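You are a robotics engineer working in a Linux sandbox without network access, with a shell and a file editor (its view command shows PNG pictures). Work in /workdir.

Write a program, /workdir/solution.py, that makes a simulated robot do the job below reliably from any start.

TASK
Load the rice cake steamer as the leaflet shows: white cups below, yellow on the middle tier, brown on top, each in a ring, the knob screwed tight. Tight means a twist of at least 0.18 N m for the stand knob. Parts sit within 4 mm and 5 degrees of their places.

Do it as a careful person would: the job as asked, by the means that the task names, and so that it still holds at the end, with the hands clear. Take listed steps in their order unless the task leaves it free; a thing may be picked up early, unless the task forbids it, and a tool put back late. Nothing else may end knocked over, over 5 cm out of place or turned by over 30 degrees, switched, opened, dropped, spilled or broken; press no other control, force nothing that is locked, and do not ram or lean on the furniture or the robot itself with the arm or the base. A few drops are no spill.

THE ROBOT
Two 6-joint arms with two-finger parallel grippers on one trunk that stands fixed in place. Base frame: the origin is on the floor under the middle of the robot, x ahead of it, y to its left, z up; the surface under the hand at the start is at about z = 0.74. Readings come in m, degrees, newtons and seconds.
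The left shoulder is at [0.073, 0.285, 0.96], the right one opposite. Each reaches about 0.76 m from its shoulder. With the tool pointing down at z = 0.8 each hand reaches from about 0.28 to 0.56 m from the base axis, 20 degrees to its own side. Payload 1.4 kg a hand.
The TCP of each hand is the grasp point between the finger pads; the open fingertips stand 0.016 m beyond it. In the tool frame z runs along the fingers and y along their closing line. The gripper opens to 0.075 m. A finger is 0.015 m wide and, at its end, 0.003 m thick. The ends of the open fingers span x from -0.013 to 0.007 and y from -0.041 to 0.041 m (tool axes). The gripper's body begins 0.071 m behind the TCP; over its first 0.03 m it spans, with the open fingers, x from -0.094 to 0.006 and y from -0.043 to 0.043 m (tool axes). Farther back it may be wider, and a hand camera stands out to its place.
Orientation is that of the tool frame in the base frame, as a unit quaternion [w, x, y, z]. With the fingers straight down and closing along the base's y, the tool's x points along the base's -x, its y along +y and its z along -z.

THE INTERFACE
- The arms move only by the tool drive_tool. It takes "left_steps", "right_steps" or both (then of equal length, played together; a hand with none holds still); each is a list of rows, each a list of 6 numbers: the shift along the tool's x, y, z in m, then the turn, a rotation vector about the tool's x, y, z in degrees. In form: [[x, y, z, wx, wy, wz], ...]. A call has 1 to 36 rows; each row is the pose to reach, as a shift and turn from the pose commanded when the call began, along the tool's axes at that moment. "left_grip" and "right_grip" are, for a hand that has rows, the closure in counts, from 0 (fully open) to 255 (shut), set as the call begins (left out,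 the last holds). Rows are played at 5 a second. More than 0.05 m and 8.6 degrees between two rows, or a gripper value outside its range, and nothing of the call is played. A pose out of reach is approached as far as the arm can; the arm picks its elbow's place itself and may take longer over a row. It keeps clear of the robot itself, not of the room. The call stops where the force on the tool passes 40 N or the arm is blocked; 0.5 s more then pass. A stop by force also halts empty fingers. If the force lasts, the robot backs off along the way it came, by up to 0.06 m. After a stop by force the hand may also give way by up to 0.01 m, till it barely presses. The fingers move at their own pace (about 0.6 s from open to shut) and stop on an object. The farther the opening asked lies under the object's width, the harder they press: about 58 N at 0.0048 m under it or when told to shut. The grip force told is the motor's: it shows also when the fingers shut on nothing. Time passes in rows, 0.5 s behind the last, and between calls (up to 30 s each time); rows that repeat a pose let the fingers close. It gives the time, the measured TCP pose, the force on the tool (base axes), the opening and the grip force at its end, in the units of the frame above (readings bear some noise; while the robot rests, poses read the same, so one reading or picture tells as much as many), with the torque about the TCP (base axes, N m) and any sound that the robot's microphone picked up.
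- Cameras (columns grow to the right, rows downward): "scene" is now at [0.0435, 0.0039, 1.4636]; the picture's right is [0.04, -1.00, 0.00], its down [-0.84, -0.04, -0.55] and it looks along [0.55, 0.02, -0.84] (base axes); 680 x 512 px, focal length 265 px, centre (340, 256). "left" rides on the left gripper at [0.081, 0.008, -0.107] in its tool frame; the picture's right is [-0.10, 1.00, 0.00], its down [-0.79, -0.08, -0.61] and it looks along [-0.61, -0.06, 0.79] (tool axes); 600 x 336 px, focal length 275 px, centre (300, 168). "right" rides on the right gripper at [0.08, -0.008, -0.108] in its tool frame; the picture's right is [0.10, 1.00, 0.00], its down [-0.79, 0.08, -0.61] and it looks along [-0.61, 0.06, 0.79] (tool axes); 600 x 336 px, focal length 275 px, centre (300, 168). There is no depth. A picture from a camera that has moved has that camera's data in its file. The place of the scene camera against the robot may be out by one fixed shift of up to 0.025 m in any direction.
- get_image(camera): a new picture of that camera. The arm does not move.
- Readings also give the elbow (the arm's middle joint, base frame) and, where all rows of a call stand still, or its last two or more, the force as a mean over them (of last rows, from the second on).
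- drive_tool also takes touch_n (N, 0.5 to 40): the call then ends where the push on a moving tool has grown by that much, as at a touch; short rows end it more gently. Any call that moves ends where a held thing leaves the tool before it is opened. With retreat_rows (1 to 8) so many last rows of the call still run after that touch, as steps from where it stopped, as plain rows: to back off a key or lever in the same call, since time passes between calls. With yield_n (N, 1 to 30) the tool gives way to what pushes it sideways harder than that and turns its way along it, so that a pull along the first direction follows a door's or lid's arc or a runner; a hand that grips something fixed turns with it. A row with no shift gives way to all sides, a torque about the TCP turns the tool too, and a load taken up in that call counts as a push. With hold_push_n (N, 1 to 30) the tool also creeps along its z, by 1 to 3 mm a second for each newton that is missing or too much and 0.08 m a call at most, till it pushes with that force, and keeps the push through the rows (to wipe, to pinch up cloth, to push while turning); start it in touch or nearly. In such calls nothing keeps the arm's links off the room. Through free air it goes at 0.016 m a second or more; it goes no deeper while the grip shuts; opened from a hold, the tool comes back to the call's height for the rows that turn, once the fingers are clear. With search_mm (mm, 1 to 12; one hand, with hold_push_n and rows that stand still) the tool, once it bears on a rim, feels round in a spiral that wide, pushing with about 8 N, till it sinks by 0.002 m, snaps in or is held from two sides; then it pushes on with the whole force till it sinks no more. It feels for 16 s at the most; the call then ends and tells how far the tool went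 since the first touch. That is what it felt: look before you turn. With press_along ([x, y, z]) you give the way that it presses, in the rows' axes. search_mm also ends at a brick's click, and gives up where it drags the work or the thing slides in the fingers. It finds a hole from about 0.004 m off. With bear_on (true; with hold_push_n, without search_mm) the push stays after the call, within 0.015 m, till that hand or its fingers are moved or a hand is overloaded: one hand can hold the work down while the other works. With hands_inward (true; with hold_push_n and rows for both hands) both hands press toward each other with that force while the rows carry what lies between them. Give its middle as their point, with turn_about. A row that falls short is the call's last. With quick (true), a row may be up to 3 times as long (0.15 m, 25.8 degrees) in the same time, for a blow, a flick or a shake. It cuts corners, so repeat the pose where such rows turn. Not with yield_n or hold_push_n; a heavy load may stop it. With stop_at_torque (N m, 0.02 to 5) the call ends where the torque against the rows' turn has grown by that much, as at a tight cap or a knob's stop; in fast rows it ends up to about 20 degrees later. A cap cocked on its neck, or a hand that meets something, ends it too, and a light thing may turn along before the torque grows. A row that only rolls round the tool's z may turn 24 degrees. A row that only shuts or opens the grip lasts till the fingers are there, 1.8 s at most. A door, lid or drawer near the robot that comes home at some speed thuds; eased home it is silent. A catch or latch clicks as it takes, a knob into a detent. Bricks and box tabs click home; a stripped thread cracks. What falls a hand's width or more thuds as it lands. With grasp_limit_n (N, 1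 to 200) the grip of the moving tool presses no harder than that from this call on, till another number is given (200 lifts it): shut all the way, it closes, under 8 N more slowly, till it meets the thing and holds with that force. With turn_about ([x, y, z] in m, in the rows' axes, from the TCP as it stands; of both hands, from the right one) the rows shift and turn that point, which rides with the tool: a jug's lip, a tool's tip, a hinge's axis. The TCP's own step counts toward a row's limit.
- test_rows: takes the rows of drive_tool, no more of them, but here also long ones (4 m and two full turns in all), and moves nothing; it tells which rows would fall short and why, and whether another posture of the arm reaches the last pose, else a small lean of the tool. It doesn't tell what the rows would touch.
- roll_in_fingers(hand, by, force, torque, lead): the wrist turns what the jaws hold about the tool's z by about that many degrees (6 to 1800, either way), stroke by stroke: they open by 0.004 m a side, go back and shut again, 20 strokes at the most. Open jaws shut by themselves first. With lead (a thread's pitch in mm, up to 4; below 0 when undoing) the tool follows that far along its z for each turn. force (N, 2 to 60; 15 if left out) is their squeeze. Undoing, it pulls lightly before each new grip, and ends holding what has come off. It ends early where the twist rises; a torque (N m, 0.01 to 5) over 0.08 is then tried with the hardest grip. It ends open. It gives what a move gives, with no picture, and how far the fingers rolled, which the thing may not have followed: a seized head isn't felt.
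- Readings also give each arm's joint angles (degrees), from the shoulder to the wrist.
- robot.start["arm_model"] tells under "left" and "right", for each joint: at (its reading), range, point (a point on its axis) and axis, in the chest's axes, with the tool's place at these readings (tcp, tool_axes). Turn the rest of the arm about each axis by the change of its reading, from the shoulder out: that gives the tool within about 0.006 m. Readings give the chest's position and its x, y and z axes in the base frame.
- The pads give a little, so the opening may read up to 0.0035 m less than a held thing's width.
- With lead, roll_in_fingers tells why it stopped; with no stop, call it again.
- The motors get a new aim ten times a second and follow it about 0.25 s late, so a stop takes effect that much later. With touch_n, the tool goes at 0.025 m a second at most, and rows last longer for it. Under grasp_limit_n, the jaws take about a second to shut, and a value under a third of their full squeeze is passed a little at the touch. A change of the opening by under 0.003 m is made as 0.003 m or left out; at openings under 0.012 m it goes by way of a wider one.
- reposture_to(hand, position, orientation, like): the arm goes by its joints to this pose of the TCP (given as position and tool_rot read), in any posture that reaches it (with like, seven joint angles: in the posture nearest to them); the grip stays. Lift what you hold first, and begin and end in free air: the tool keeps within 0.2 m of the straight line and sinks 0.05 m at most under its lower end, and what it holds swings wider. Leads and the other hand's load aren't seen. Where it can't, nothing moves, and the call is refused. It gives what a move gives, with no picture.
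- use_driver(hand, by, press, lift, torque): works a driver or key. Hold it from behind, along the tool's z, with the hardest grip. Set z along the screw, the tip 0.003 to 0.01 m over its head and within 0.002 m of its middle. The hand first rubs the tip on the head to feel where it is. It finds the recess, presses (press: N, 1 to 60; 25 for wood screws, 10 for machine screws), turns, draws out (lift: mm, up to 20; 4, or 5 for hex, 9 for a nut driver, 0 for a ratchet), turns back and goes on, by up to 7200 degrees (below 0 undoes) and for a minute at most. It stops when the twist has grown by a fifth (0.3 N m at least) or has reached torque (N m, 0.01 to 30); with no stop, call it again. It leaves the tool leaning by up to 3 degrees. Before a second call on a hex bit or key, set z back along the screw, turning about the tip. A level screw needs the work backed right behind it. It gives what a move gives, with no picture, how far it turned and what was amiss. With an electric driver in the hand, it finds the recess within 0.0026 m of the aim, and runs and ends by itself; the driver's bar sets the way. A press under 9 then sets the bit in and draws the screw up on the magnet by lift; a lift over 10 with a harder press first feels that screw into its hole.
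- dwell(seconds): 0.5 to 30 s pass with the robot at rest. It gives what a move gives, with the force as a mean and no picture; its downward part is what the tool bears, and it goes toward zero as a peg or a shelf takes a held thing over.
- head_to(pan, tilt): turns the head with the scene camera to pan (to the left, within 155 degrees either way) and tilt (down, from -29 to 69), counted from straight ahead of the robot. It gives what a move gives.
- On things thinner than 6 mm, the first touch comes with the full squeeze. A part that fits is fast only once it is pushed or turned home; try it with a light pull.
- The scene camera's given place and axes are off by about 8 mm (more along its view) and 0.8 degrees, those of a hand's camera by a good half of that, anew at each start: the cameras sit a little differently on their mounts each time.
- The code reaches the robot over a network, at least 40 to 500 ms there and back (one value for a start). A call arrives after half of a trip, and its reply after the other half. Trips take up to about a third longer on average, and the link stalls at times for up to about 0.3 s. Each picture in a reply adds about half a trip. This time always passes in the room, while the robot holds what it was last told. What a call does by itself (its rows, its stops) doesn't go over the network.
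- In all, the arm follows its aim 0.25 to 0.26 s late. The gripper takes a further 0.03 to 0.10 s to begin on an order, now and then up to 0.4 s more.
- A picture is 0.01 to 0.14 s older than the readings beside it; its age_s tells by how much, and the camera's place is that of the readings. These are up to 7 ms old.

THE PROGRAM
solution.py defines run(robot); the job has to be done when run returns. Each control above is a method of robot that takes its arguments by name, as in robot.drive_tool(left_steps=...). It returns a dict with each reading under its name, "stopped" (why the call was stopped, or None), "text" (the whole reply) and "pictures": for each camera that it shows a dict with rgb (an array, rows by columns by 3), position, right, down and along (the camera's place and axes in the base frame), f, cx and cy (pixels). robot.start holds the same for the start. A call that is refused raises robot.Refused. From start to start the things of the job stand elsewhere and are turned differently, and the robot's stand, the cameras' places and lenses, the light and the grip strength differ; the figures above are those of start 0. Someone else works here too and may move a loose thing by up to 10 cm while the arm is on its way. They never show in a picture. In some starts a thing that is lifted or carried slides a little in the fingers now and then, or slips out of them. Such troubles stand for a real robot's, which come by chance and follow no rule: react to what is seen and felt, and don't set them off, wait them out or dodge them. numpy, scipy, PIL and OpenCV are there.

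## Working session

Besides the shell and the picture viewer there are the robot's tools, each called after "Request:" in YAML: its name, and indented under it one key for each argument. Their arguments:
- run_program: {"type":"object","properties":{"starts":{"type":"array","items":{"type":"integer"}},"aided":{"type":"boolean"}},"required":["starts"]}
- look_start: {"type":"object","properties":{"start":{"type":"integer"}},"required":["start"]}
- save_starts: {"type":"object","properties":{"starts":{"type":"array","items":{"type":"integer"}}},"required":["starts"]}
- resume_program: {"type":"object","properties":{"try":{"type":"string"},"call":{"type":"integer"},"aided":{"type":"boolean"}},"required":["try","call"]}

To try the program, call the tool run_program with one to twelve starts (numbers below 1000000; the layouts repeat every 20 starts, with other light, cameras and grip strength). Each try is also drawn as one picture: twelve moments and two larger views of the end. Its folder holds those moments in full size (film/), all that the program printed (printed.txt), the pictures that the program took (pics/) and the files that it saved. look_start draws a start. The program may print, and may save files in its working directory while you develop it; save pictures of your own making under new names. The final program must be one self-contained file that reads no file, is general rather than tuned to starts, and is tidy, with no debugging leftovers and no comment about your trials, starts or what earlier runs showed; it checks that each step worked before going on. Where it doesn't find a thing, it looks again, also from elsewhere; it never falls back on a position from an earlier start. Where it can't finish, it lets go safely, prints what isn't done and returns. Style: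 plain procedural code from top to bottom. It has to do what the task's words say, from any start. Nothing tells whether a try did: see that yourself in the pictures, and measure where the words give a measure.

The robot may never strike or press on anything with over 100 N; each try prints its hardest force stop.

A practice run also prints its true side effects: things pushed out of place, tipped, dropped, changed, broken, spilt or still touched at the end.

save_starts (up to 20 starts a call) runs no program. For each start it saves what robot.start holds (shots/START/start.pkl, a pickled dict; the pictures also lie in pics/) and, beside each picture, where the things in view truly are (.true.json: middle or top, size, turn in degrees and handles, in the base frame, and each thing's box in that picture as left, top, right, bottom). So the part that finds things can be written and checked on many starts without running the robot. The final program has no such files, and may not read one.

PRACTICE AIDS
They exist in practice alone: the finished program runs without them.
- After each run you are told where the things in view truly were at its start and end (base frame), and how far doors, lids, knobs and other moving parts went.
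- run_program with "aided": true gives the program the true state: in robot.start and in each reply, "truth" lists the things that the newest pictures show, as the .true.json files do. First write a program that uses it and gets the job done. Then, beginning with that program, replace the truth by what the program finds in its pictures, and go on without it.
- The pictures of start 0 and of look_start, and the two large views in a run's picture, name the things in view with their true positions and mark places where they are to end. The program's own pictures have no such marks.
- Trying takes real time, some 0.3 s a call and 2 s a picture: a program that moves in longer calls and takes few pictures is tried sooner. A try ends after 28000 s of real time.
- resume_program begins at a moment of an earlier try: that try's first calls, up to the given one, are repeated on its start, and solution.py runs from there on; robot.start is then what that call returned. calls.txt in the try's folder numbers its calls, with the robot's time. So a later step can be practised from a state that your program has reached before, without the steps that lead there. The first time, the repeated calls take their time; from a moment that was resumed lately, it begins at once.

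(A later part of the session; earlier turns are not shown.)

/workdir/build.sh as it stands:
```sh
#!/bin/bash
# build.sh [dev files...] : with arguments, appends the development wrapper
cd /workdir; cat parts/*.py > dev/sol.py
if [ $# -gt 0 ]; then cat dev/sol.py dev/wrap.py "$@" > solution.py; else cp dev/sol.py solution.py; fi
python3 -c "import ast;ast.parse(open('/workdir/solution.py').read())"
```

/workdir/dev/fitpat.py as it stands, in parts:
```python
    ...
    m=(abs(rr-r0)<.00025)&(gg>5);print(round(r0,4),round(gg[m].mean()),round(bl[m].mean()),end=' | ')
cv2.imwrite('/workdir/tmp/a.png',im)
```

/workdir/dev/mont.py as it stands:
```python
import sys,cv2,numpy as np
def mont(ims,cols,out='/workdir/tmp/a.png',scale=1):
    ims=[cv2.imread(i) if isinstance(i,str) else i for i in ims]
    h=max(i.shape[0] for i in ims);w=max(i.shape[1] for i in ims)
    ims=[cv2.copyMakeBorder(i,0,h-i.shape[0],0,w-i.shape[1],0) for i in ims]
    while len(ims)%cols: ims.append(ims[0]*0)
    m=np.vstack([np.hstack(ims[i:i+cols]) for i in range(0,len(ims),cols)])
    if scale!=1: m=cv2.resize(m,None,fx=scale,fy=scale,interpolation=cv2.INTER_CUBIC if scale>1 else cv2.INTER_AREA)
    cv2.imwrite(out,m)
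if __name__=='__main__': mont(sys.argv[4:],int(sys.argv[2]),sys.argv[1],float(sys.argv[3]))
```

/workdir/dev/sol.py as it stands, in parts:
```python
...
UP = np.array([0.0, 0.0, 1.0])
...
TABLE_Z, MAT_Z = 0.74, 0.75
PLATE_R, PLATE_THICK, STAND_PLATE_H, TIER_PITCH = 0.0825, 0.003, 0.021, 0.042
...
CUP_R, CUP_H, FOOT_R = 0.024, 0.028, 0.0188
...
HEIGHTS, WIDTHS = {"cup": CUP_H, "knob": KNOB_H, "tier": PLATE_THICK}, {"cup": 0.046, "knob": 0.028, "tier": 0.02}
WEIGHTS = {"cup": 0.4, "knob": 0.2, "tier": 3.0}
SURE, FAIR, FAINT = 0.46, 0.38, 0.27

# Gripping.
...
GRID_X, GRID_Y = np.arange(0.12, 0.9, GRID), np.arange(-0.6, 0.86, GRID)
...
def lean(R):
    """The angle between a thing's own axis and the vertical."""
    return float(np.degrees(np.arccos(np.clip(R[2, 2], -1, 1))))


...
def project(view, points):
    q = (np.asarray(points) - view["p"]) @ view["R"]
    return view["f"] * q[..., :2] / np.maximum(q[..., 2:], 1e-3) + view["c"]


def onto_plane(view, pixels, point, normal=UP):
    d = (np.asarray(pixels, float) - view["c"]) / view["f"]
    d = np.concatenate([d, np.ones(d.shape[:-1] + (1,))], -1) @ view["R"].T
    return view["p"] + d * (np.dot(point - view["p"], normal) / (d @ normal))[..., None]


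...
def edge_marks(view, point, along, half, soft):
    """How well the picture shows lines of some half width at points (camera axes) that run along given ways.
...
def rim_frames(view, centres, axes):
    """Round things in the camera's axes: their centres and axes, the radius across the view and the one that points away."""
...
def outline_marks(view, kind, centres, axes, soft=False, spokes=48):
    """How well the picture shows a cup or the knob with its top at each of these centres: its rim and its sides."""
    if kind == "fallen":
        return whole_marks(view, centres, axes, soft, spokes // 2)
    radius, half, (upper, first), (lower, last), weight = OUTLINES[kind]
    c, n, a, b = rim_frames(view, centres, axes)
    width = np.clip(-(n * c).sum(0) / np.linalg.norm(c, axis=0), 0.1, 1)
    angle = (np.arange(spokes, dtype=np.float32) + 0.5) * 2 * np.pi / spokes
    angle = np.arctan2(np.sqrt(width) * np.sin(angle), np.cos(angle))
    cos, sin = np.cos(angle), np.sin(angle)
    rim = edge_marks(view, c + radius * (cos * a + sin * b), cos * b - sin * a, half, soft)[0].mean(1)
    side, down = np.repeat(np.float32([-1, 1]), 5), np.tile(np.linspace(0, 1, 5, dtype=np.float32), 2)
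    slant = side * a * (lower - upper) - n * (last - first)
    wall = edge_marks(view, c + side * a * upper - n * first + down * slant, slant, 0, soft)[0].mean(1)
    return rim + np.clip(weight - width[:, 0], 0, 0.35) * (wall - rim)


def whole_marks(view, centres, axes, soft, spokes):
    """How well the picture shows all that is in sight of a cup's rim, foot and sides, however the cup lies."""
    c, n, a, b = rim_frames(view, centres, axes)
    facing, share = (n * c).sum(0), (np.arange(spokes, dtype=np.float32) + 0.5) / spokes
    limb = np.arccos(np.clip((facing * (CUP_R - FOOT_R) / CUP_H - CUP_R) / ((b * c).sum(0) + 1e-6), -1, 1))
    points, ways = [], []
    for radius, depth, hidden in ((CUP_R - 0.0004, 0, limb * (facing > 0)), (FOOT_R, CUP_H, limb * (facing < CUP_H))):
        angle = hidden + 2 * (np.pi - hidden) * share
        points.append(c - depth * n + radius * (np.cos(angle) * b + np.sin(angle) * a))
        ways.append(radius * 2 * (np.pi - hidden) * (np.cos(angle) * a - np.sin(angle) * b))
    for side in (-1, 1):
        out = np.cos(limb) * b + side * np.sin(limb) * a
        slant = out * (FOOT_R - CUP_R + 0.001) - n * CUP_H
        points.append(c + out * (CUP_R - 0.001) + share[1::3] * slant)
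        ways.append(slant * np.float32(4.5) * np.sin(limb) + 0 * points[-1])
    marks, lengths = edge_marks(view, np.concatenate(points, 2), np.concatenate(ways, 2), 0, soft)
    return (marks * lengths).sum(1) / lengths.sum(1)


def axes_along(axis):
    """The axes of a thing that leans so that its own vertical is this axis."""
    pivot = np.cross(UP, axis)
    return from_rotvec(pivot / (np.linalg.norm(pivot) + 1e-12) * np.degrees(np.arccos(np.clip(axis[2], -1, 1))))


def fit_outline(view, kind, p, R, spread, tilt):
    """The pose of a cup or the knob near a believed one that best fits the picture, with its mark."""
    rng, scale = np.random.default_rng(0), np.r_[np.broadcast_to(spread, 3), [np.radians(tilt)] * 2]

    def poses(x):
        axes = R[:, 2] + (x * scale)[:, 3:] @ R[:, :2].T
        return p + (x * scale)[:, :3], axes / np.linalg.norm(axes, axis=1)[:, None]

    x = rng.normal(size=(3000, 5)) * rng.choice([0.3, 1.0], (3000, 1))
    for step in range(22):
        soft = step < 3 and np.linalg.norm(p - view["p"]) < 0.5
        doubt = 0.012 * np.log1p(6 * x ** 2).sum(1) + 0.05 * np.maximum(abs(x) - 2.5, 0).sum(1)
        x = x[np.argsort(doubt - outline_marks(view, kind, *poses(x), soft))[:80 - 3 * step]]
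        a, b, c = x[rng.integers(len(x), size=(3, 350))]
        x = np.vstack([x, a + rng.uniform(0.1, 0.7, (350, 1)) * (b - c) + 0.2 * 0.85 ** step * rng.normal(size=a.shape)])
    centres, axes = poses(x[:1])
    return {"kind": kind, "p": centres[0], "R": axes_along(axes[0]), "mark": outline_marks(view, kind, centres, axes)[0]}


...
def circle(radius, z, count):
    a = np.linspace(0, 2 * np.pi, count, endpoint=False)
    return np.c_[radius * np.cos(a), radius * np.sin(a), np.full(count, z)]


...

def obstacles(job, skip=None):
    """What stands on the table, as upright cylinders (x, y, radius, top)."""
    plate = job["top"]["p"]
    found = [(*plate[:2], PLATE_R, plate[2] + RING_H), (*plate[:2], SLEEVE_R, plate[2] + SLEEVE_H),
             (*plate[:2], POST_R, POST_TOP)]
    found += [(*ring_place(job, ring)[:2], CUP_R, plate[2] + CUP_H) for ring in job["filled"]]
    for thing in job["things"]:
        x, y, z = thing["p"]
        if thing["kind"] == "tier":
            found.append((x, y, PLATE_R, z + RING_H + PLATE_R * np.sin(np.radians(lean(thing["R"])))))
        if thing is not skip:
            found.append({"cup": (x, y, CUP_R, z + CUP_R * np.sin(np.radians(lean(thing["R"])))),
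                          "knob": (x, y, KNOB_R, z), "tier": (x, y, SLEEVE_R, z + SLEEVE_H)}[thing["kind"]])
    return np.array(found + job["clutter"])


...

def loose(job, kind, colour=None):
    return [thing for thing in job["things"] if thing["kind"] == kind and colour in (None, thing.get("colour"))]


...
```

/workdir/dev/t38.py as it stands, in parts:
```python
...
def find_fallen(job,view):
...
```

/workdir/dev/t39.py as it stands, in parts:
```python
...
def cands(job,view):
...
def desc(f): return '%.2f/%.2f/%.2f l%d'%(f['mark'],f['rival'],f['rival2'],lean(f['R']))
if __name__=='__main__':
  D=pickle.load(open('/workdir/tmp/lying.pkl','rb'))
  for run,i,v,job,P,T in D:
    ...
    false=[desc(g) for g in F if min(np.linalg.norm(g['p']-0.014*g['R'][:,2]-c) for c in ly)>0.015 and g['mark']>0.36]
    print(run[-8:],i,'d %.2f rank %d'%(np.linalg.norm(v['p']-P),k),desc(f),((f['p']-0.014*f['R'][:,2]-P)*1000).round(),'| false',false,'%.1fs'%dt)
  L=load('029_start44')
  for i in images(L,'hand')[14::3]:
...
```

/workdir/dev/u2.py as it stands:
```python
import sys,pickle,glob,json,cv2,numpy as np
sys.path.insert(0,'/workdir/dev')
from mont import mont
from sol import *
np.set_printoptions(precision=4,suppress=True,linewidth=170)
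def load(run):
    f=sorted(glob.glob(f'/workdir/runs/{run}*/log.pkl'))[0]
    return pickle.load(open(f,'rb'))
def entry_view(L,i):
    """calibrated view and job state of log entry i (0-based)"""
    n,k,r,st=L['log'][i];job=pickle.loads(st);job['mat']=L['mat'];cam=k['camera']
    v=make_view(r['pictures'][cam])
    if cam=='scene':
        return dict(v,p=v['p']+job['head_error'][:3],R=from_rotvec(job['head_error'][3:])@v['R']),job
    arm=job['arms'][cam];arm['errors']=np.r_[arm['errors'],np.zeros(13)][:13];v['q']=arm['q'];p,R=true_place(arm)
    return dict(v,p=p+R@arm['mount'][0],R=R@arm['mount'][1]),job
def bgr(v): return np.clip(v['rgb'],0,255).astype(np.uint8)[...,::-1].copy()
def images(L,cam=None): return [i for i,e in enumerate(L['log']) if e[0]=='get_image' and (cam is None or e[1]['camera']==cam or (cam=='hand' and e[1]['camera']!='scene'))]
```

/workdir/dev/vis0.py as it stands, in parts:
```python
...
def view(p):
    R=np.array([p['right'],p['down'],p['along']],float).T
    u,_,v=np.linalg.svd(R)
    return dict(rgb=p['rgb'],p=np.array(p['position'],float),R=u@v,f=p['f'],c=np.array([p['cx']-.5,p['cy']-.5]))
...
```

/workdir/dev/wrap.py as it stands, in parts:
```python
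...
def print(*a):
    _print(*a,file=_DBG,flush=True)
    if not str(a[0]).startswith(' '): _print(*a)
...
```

```bash
cd /workdir; cat > dev/t40.py <<'E'
from t39 import *
import sol
def parts(view, centres, axes, soft, spokes):
    c, n, a, b = rim_frames(view, centres, axes)
    facing, share = (n * c).sum(0), (np.arange(spokes, dtype=np.float32) + 0.5) / spokes
    limb = np.arccos(np.clip((facing * (CUP_R - FOOT_R) / CUP_H - CUP_R) / ((b * c).sum(0) + 1e-6), -1, 1))
    marks = []
    for radius, depth, hidden in ((CUP_R - 0.0004, 0, limb * (facing > 0)), (FOOT_R, CUP_H, limb * (facing < CUP_H))):
        angle = hidden + 2 * (np.pi - hidden) * share
        mark, length = edge_marks(view, c - depth * n + radius * (np.cos(angle) * b + np.sin(angle) * a), np.cos(angle) * a - np.sin(angle) * b, 0, soft)
        marks.append((mark * length).sum(1) / length.sum(1))
    for side in (-1, 1):
        out = np.cos(limb) * b + side * np.sin(limb) * a
        slant = out * (FOOT_R - CUP_R + 0.001) - n * CUP_H
        marks.append(edge_marks(view, c + out * (CUP_R - 0.001) + share[1::3] * slant, slant, 0, soft)[0].mean(1))
    return np.array(marks)
def wm(view,centres,axes,soft,spokes):
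    m=parts(view,centres,axes,soft,spokes)
    return (np.sqrt(np.maximum(m,0)+0.02).T@[0.35,0.25,0.2,0.2])**2-0.02
sol.whole_marks=wm
def find(job,view):
    mid=cands(job,view)
    if not len(mid): return []
    axes=circle(0.983,0.182,16)
    small={"rgb":cv2.pyrDown(view['rgb']),"f":view['f']/2,"c":view['c']/2,"p":view["p"],"R":view["R"]}
    marks=np.array([wm(small,mid+0.014*ax,ax,True,12) for ax in axes])
    best,which=marks.max(0),marks.argmax(0);out=[]
    for _ in range(10):
        i=best.argmax();m=best[i];best[np.hypot(*(mid-mid[i]).T[:2])<0.025]=-1
        f=fit_outline(view,'fallen',mid[i]+0.014*axes[which[i]],axes_along(axes[which[i]]),0.003,8);f['coarse']=m
        c=onto_plane(view,project(view,f['p']-0.014*f['R'][:,2]),mid[i]-0.007*UP)+0.014*UP
        f['rival']=fit_outline(view,'cup',c,np.eye(3),[0.008,0.008,0.004],2)['mark']
        f['parts']=parts(view,f['p'][None],f['R'][:,2],False,24)[:,0]
        if f['rival']<f['mark']+0.1: out.append(f)
    return sorted(out,key=lambda f:-f['mark'])
def desc(f): return '%.2f/%.2f l%d %s'%(f['mark'],f['rival'],lean(f['R']),(f['parts']*10).round().astype(int))
def crop(v,f):
    P=f['p']-0.014*f['R'][:,2];u=project(v,P);w=v['f']*0.045/np.linalg.norm(v['p']-P);s=80/w
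    im=cv2.warpAffine(bgr(v),np.array([[s,0,80-s*u[0]],[0,s,80-s*u[1]]]),(160,160))
    for r,z in((CUP_R,0),(FOOT_R,-CUP_H)):
        for q in (project(v,f['p']+circle(r,z,14)@f['R'].T)-u)*s+80: cv2.circle(im,(int(q[0]),int(q[1])),1,(0,0,255) if z==0 else (0,255,0),-1)
    cv2.putText(im,'%.2f'%f['mark'],(2,14),0,0.5,(255,0,255),2);return im
if __name__=='__main__':
  D=pickle.load(open('/workdir/tmp/lying.pkl','rb'));TR=[];FA=[]
  for run,i,v,job,P,T in D:
    if 'q' not in v: continue
    v.pop('edges',None)
    t0=time.time();F=find(job,v);dt=time.time()-t0
    if not F: print(run,i,'none');continue
    err=[np.linalg.norm(f['p']-0.014*f['R'][:,2]-P) for f in F];k=int(np.argmin(err));f=F[k]
    ly=[np.array(t['centre']) for t in T if 'cup' in t['name'] and t['tilt']>60]
    false=[g for g in F if min(np.linalg.norm(g['p']-0.014*g['R'][:,2]-c) for c in ly)>0.015 and g['mark']>0.34]
    TR.append(crop(v,f));FA+=[crop(v,g) for g in false]
    print(run[-8:],i,'d %.2f rank %d'%(np.linalg.norm(v['p']-P),k),desc(f),((f['p']-0.014*f['R'][:,2]-P)*1000).round(),'| false',[desc(g) for g in false],'%.1fs'%dt)
  L=load('029_start44')
  for i in images(L,'hand')[14::3]:
    v,job=entry_view(L,i)
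    if job['arms'][L['log'][i][1]['camera']]['held']: continue
    F=[g for g in find(job,v) if g['mark']>0.34];FA+=[crop(v,g) for g in F]
    if F: print(i,[desc(g) for g in F])
  A=TR[:27]+[np.zeros((160,160,3),np.uint8)]*(27-len(TR[:27]))+FA[:18];A+=[A[0]*0]*(-len(A)%9)
  cv2.imwrite('/workdir/tmp/a.png',np.vstack([np.hstack(A[i:i+9]) for i in range(0,len(A),9)]))
E
cd dev; python3 t40.py
```

```text
026 93 d 0.21 rank 0 0.51/0.15 l80 [6 5 4 4] [ 2. -1. -1.] | false [] 1.3s
026 117 d 0.24 rank 0 0.52/0.31 l76 [5 6 4 6] [ 3.  1. -1.] | false ['0.45/0.34 l61 [3 5 6 7]'] 1.3s
026 197 d 0.27 rank 2 0.58/0.37 l79 [6 6 5 6] [-2.  1. -5.] | false ['0.61/0.66 l56 [5 7 8 7]', '0.60/0.67 l52 [4 7 7 8]', '0.44/0.46 l81 [5 2 6 4]', '0.40/0.46 l69 [2 5 4 7]'] 1.3s
026 200 d 0.22 rank 0 0.52/0.21 l78 [5 5 5 6] [ 2. -2. -3.] | false ['0.41/0.23 l82 [6 2 4 4]', '0.40/0.25 l64 [2 3 8 7]', '0.39/0.17 l71 [2 3 8 7]'] 1.3s
026 219 d 0.28 rank 0 0.55/0.56 l77 [5 7 5 5] [-2.  1. -1.] | false ['0.48/0.45 l75 [7 4 5 3]', '0.35/0.20 l68 [2 3 3 8]'] 1.2s
026 224 d 0.17 rank 1 0.59/0.21 l79 [6 6 5 6] [ 5. -2. -0.] | false ['0.59/0.67 l75 [3 8 8 8]', '0.41/0.16 l79 [3 3 7 6]', '0.39/0.32 l75 [1 4 6 8]'] 1.2s
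026 230 d 0.23 rank 0 0.46/0.26 l80 [4 5 6 4] [ 1. -0. -1.] | false ['0.46/0.42 l63 [3 5 7 5]', '0.38/0.20 l65 [3 2 6 7]', '0.36/0.40 l75 [3 4 5 4]'] 1.2s
026 237 d 0.25 rank 0 0.58/0.21 l78 [6 6 5 8] [ 1. -1. -5.] | false ['0.49/0.29 l74 [3 4 8 8]', '0.48/0.29 l65 [2 7 7 6]'] 1.1s
026 456 d 0.25 rank 0 0.52/0.32 l78 [5 5 6 6] [-1. -0. -0.] | false ['0.38/0.45 l81 [6 3 4 1]', '0.35/0.32 l85 [4 2 4 4]'] 1.2s
026 459 d 0.22 rank 0 0.55/0.26 l78 [5 6 5 6] [ 3. -1. -2.] | false ['0.34/0.17 l71 [1 2 7 7]'] 1.2s
026 676 d 0.13 rank 1 0.52/0.22 l77 [4 7 5 6] [ 5. -5.  1.] | false ['0.52/0.24 l75 [2 6 8 8]', '0.48/0.19 l75 [3 4 6 7]', '0.37/0.16 l78 [2 2 6 8]', '0.35/0.11 l78 [0 6 6 6]', '0.34/0.12 l85 [2 5 5 4]'] 1.2s
026 711 d 0.25 rank 0 0.39/0.16 l82 [4 5 1 7] [ 2. -1.  2.] | false ['0.35/0.33 l76 [6 1 3 3]'] 1.2s
026 745 d 0.24 rank 0 0.57/0.19 l78 [5 6 6 6] [ 0. -0.  1.] | false ['0.36/0.44 l79 [3 2 8 3]'] 1.2s
026 869 d 0.30 rank 0 0.58/0.29 l77 [5 6 7 6] [ 2.  0. -2.] | false ['0.44/0.22 l60 [3 3 7 7]', '0.35/0.22 l67 [3 3 3 8]', '0.35/0.20 l70 [2 2 6 7]'] 1.2s
026 1070 d 0.23 rank 0 0.55/0.22 l80 [5 6 6 6] [ 3. -1. -0.] | false ['0.40/0.41 l71 [3 3 7 6]', '0.39/0.38 l75 [2 4 7 5]', '0.38/0.19 l80 [5 2 6 2]', '0.35/0.17 l72 [2 3 6 7]'] 1.2s
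_start48 148 d 0.23 rank 2 0.46/0.25 l78 [4 5 3 6] [-0. -1. -1.] | false ['0.52/0.61 l61 [3 6 8 6]', '0.46/0.16 l77 [5 6 4 2]', '0.34/0.15 l75 [1 2 7 7]'] 1.3s
_start41 362 d 0.26 rank 0 0.51/0.34 l79 [5 5 5 5] [-4.  0.  4.] | false [] 1.0s
_start41 393 d 0.25 rank 2 0.22/0.26 l80 [ 5  2  3 -1] [ 11. -36.   4.] | false [] 1.1s
_start41 415 d 0.25 rank 0 0.44/0.38 l76 [5 6 3 3] [-2.  5.  3.] | false [] 1.1s
_start41 442 d 0.17 rank 0 0.45/0.29 l76 [4 5 5 4] [0. 5. 2.] | false ['0.40/0.29 l65 [2 5 6 7]'] 1.2s
_start41 456 d 0.18 rank 0 0.55/0.32 l77 [6 7 6 3] [ 1. -2. -5.] | false ['0.50/0.56 l74 [2 7 7 7]', '0.47/0.18 l74 [3 5 7 7]', '0.45/0.12 l75 [2 4 9 6]', '0.41/0.14 l74 [2 3 9 7]', '0.36/0.19 l79 [3 3 7 4]', '0.34/0.13 l76 [1 3 6 7]'] 1.3s
_start41 462 d 0.23 rank 0 0.59/0.23 l78 [6 7 5 5] [-2. -1. -3.] | false ['0.40/0.22 l66 [2 3 7 8]', '0.35/0.12 l63 [1 2 7 7]', '0.34/0.21 l66 [2 2 7 6]'] 1.3s
_start41 466 d 0.29 rank 0 0.57/0.35 l79 [7 4 6 6] [ 2. -1. -1.] | false ['0.51/0.27 l54 [3 6 5 8]', '0.40/0.48 l67 [2 4 7 6]', '0.36/0.23 l63 [2 4 7 4]'] 1.2s
_start41 475 d 0.21 rank 0 0.62/0.25 l78 [7 6 5 5] [-0. -1. -2.] | false ['0.43/0.22 l72 [2 5 5 6]', '0.42/0.23 l70 [2 4 6 7]', '0.37/0.21 l75 [1 3 7 7]'] 1.3s
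_start43 123 d 0.20 rank 0 0.50/0.22 l78 [6 4 5 5] [ 2. -2. -2.] | false ['0.40/0.38 l72 [2 4 7 6]', '0.40/0.16 l69 [2 3 7 6]', '0.38/0.20 l72 [1 4 7 8]'] 1.2s
63 ['0.39/0.23 l69 [2 3 7 7]', '0.36/0.19 l76 [2 3 6 5]']
80 ['0.42/0.32 l71 [2 5 7 5]', '0.39/0.19 l60 [2 3 7 8]', '0.37/0.17 l69 [2 3 7 7]', '0.37/0.22 l70 [2 4 7 4]']
110 ['0.55/0.31 l75 [3 7 7 7]', '0.46/0.21 l77 [1 8 8 8]', '0.40/0.18 l77 [2 5 5 7]', '0.40/0.21 l82 [2 3 7 6]', '0.40/0.19 l75 [2 4 5 7]', '0.37/0.14 l79 [1 3 7 7]', '0.35/0.20 l79 [2 4 7 5]']
142 ['0.39/0.22 l72 [2 3 7 7]', '0.36/0.25 l73 [2 2 7 7]']
152 ['0.37/0.20 l61 [2 2 8 7]']
173 ['0.35/0.32 l80 [1 4 7 4]', '0.34/0.17 l67 [2 2 6 7]']
198 ['0.49/0.41 l79 [3 6 8 5]', '0.45/0.12 l77 [1 7 7 7]', '0.44/0.17 l80 [1 7 8 8]', '0.40/0.24 l92 [2 3 8 7]', '0.40/0.15 l79 [2 3 7 7]', '0.37/0.17 l78 [1 3 7 8]']
217 ['0.49/0.31 l73 [2 7 8 8]', '0.49/0.43 l69 [3 5 7 8]', '0.48/0.51 l76 [3 4 7 8]', '0.48/0.18 l72 [2 5 8 7]', '0.43/0.21 l72 [2 3 8 8]', '0.40/0.40 l79 [2 6 5 4]']
232 ['0.57/0.33 l68 [5 4 7 9]', '0.46/0.18 l68 [2 4 8 8]', '0.40/0.35 l81 [5 1 7 4]', '0.39/0.46 l78 [2 3 8 6]', '0.38/0.26 l86 [3 2 7 7]']
259 ['0.63/0.66 l56 [5 7 7 8]', '0.40/0.25 l61 [4 4 6 3]', '0.35/0.16 l66 [2 3 7 6]']
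289 ['0.62/0.67 l57 [5 7 6 8]', '0.40/0.26 l60 [4 4 5 4]']
322 ['0.46/0.11 l64 [2 7 6 6]', '0.42/0.16 l80 [2 4 7 7]', '0.36/0.16 l81 [2 3 7 7]', '0.35/0.15 l88 [2 2 8 7]']
339 ['0.45/0.25 l60 [3 4 7 7]', '0.38/0.19 l88 [2 2 7 7]']
368 ['0.36/0.22 l78 [2 2 8 8]']
400 ['0.38/0.19 l72 [1 3 7 8]', '0.37/0.15 l70 [2 3 6 7]']
431 ['0.40/0.15 l75 [2 3 8 6]', '0.38/0.13 l77 [2 3 7 7]', '0.37/0.11 l77 [1 2 8 7]', '0.35/0.13 l78 [2 2 8 7]', '0.35/0.15 l76 [2 3 5 6]', '0.35/0.22 l78 [2 3 7 6]']
```

View /workdir/tmp/a.png

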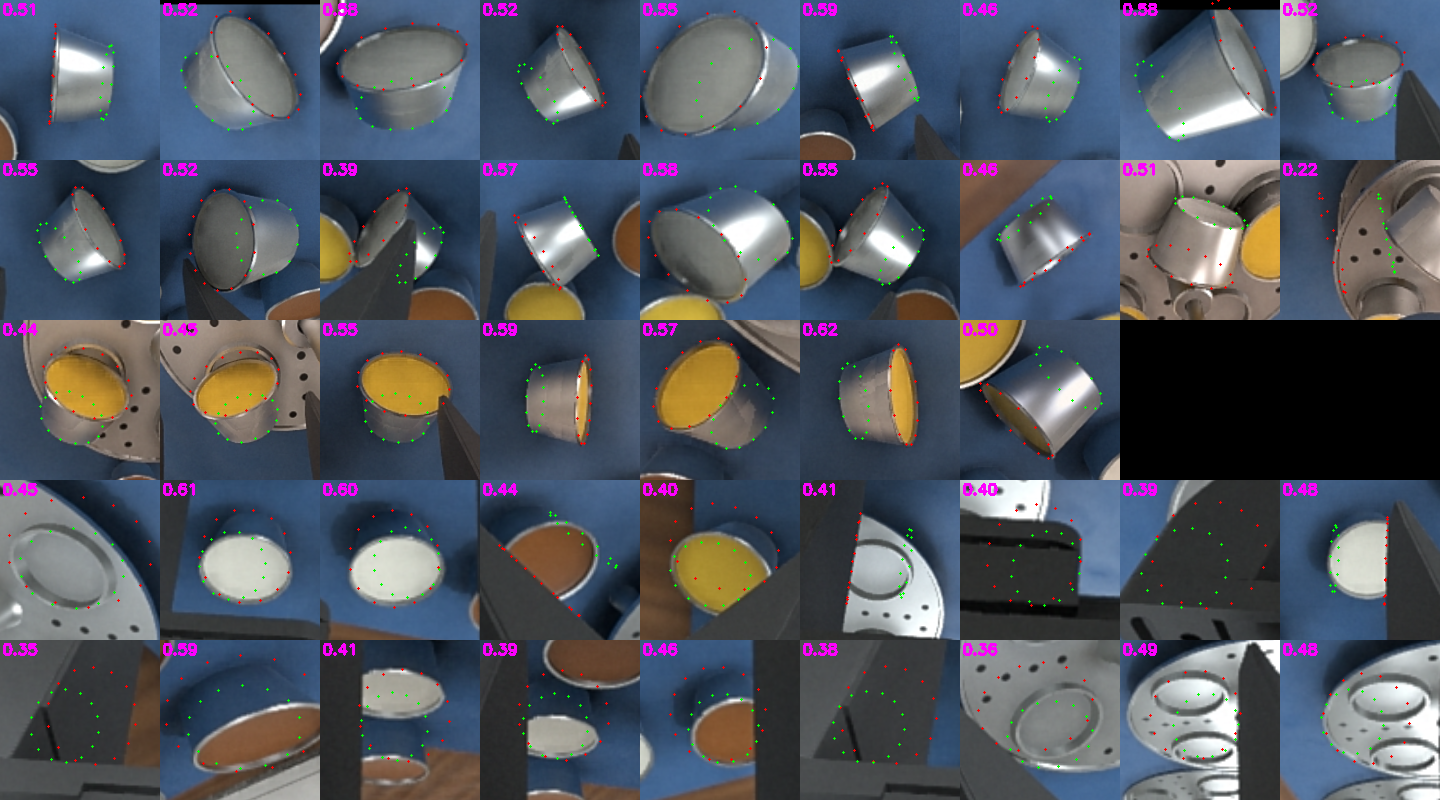

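```bash
cd /workdir; cat > tmp/edit1.py <<'E'
import sys; sys.path.insert(0,'/workdir/dev'); from ed import *
# --- outlines
cut('25_rims','def whole_marks','def axes_along','''def fallen_marks(view, centres, axes, soft, spokes):
    """How well the picture shows all that is in sight of a lying cup's rim, foot and sides."""
    c, n, a, b = rim_frames(view, centres, axes)
    facing, share = (n * c).sum(0), (np.arange(spokes, dtype=np.float32) + 0.5) / spokes
    limb = np.arccos(np.clip((facing * (CUP_R - FOOT_R) / CUP_H - CUP_R) / ((b * c).sum(0) + 1e-6), -1, 1))
    parts = []
    for radius, depth, hidden in ((CUP_R - 0.0004, 0, limb * (facing > 0)), (FOOT_R, CUP_H, limb * (facing < CUP_H))):
        angle = hidden + 2 * (np.pi - hidden) * share
        parts.append(edge_marks(view, c - depth * n + radius * (np.cos(angle) * b + np.sin(angle) * a),
                                radius * 2 * (np.pi - hidden) * (np.cos(angle) * a - np.sin(angle) * b), 0, soft))
    for side in (-1, 1):
        out = np.cos(limb) * b + side * np.sin(limb) * a
        slant = out * (FOOT_R - CUP_R + 0.001) - n * CUP_H
        parts.append(edge_marks(view, c + out * (CUP_R - 0.001) + share * slant, 1.5 * slant * np.sin(limb), 0, soft))
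    marks, lengths = np.array(parts).transpose(1, 0, 2, 3)
    return np.minimum((marks * lengths).sum((0, 2)) / lengths.sum((0, 2)), marks[:2].mean(2).min(0) + 0.1)


''')
sub('25_rims','return whole_marks(view, centres, axes, soft, spokes // 2)','return fallen_marks(view, centres, axes, soft, spokes // 2)')
sub('25_rims','''np.r_[np.broadcast_to(spread, 3), [np.radians(tilt)] * 2]
''','''np.r_[np.broadcast_to(spread, 3), [np.radians(tilt)] * 2]
    outline = "fallen" if kind == "cup" and lean(R) > FALLEN else kind
''')
sub('25_rims','doubt - outline_marks(view, kind, *poses(x), soft)','doubt - outline_marks(view, outline, *poses(x), soft)')
sub('25_rims','"mark": outline_marks(view, kind, centres, axes)[0]}','"mark": outline_marks(view, outline, centres, axes)[0]}')
sub('00_head','SURE, FAIR, FAINT = 0.46, 0.38, 0.27','SURE, FAIR, FAINT = 0.46, 0.38, 0.27\nLEANING, FALLEN = 12, 45')
sub('55_find','def loose(job, kind','''def find_fallen(job, view):
    """The cup that a close picture shows most clearly lying on its side, on the table or on a plate, or None."""
    X, Y = np.meshgrid(GRID_X[::2], GRID_Y[::2], indexing="ij")
    mat = job["mat"][::2, ::2]
    ground = np.where(mat > -0.004, MAT_Z, TABLE_Z)
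    for plate in [job["top"]] + loose(job, "tier"):
        ground[np.hypot(X - plate["p"][0], Y - plate["p"][1]) < PLATE_R] = plate["p"][2] + 0.002
    middles = np.dstack([X, Y, ground + 0.021])[(mat > -0.2) & (X < job["back"][::2]) & (X > 0.17)]
    pixels = project(view, middles)
    middles = middles[((pixels > 20) & (pixels < [2 * view["c"][0] - 20, view["c"][1] - 20])).all(1) & (np.linalg.norm(view["p"] - middles, axis=1) < 0.33)]
    if len(middles) == 0:
        return None
    small = {"rgb": cv2.pyrDown(view["rgb"]), "f": view["f"] / 2, "c": view["c"] / 2, "p": view["p"], "R": view["R"]}
    axes, found = circle(0.983, 0.182, 16), []
    marks = np.array([fallen_marks(small, middles + CUP_H / 2 * axis, axis, True, 12) for axis in axes])
    for _ in range(8):
        way, best = np.unravel_index(marks.argmax(), marks.shape)
        marks[:, np.hypot(*(middles - middles[best]).T[:2]) < 0.025] = -1
        cup = fit_outline(view, "cup", middles[best] + CUP_H / 2 * axes[way], axes_along(axes[way]), 0.003, 8)
        rim = onto_plane(view, project(view, middle_of(cup)), middles[best] - 0.007 * UP) + CUP_H / 2 * UP
        standing = fit_outline(view, "cup", rim, np.eye(3), [0.008, 0.008, 0.004], 2)
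        if cup["mark"] > max(SURE, standing["mark"] - 0.03) and abs(lean(cup["R"]) - 80) < 14:
            found.append(cup)
    return max(found, key=lambda cup: cup["mark"], default=None)


def loose(job, kind''')
sub('30_space','def obstacles(job','''def middle_of(thing):
    return thing["p"] - HEIGHTS[thing["kind"]] / 2 * thing["R"][:, 2]


def obstacles(job''')
E
python3 tmp/edit1.py; ./build.sh; cat > dev/t41.py <<'E'
from u2 import *
import time,sol
sol.SURE=0.36
D=pickle.load(open('/workdir/tmp/lying.pkl','rb'))
for run,i,v,job,P,T in D:
    if 'q' not in v: continue
    v.pop('edges',None);t0=time.time();f=find_fallen(job,v)
    ly=[np.array(t['centre']) for t in T if 'cup' in t['name'] and t['tilt']>60]
    print(run[-8:],i,project(v,P).round(),'%.2f'%np.linalg.norm(v['p']-P),f and '%.2f l%d err %.0f'%(f['mark'],lean(f['R']),1000*min(np.linalg.norm(middle_of(f)-c) for c in ly)),'%.1fs'%(time.time()-t0))
L=load('029_start44');n=0
for i in images(L,'hand')[14:]:
    v,job=entry_view(L,i)
    if job['arms'][L['log'][i][1]['camera']]['held']: continue
    f=find_fallen(job,v);n+=1
    if f: print('neg',i,'%.2f l%d'%(f['mark'],lean(f['R'])),middle_of(f),project(v,f['p']).round())
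print(n)
E
cd dev; python3 t41.py
```

```text
026 93 [260.  62.] 0.21 0.43 l80 err 2 1.3s
026 117 [169.  50.] 0.24 0.55 l78 err 6 1.1s
026 197 [480. 113.] 0.27 0.57 l80 err 4 1.2s
026 200 [332. 105.] 0.22 0.53 l77 err 4 1.0s
026 219 [531.  81.] 0.28 0.55 l76 err 3 1.1s
026 224 [333. 106.] 0.17 0.59 l78 err 5 1.2s
026 230 [302.  99.] 0.23 0.47 l79 err 4 1.2s
026 237 [540.  49.] 0.25 0.58 l78 err 5 1.1s
026 456 [346. 147.] 0.25 0.53 l78 err 3 1.1s
026 459 [288. 110.] 0.22 0.54 l78 err 4 1.1s
026 676 [443. 106.] 0.13 0.54 l77 err 9 1.0s
026 711 [226. 137.] 0.25 0.42 l79 err 3 1.0s
026 745 [276. 145.] 0.24 None 1.4s
026 869 [517. 148.] 0.30 0.58 l77 err 3 1.2s
026 1070 [232.  89.] 0.23 None 1.2s
_start48 148 [300. 107.] 0.23 0.44 l79 err 1 1.2s
_start41 362 [356.  57.] 0.26 None 1.1s
_start41 393 [301.  51.] 0.25 0.38 l81 err 9 1.1s
_start41 415 [303.  95.] 0.25 0.45 l76 err 6 1.1s
_start41 442 [308. 135.] 0.17 0.48 l76 err 7 1.1s
_start41 456 [335. 127.] 0.18 0.60 l78 err 6 1.2s
_start41 462 [302. 127.] 0.23 0.57 l78 err 3 1.1s
_start41 466 [143.  95.] 0.29 0.56 l79 err 2 1.4s
_start41 475 [273.  62.] 0.21 0.64 l78 err 3 1.3s
_start43 123 [469.  90.] 0.20 0.52 l78 err 3 1.2s
neg 214 0.36 l81 [0.4648 0.047  0.7708] [217. 134.]
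neg 232 0.50 l71 [0.4612 0.1562 0.7696] [292. 123.]
neg 251 0.42 l76 [0.4556 0.1443 0.7689] [437. 116.]
neg 256 0.37 l78 [0.4552 0.0839 0.7713] [383.  84.]
neg 264 0.42 l80 [0.4393 0.1478 0.7711] [166. 107.]
neg 279 0.43 l78 [0.441  0.148  0.7706] [165. 106.]
neg 285 0.47 l84 [ 0.4441 -0.0286  0.7686] [306. 145.]
neg 339 0.41 l80 [0.4641 0.042  0.7718] [235. 149.]
58
```

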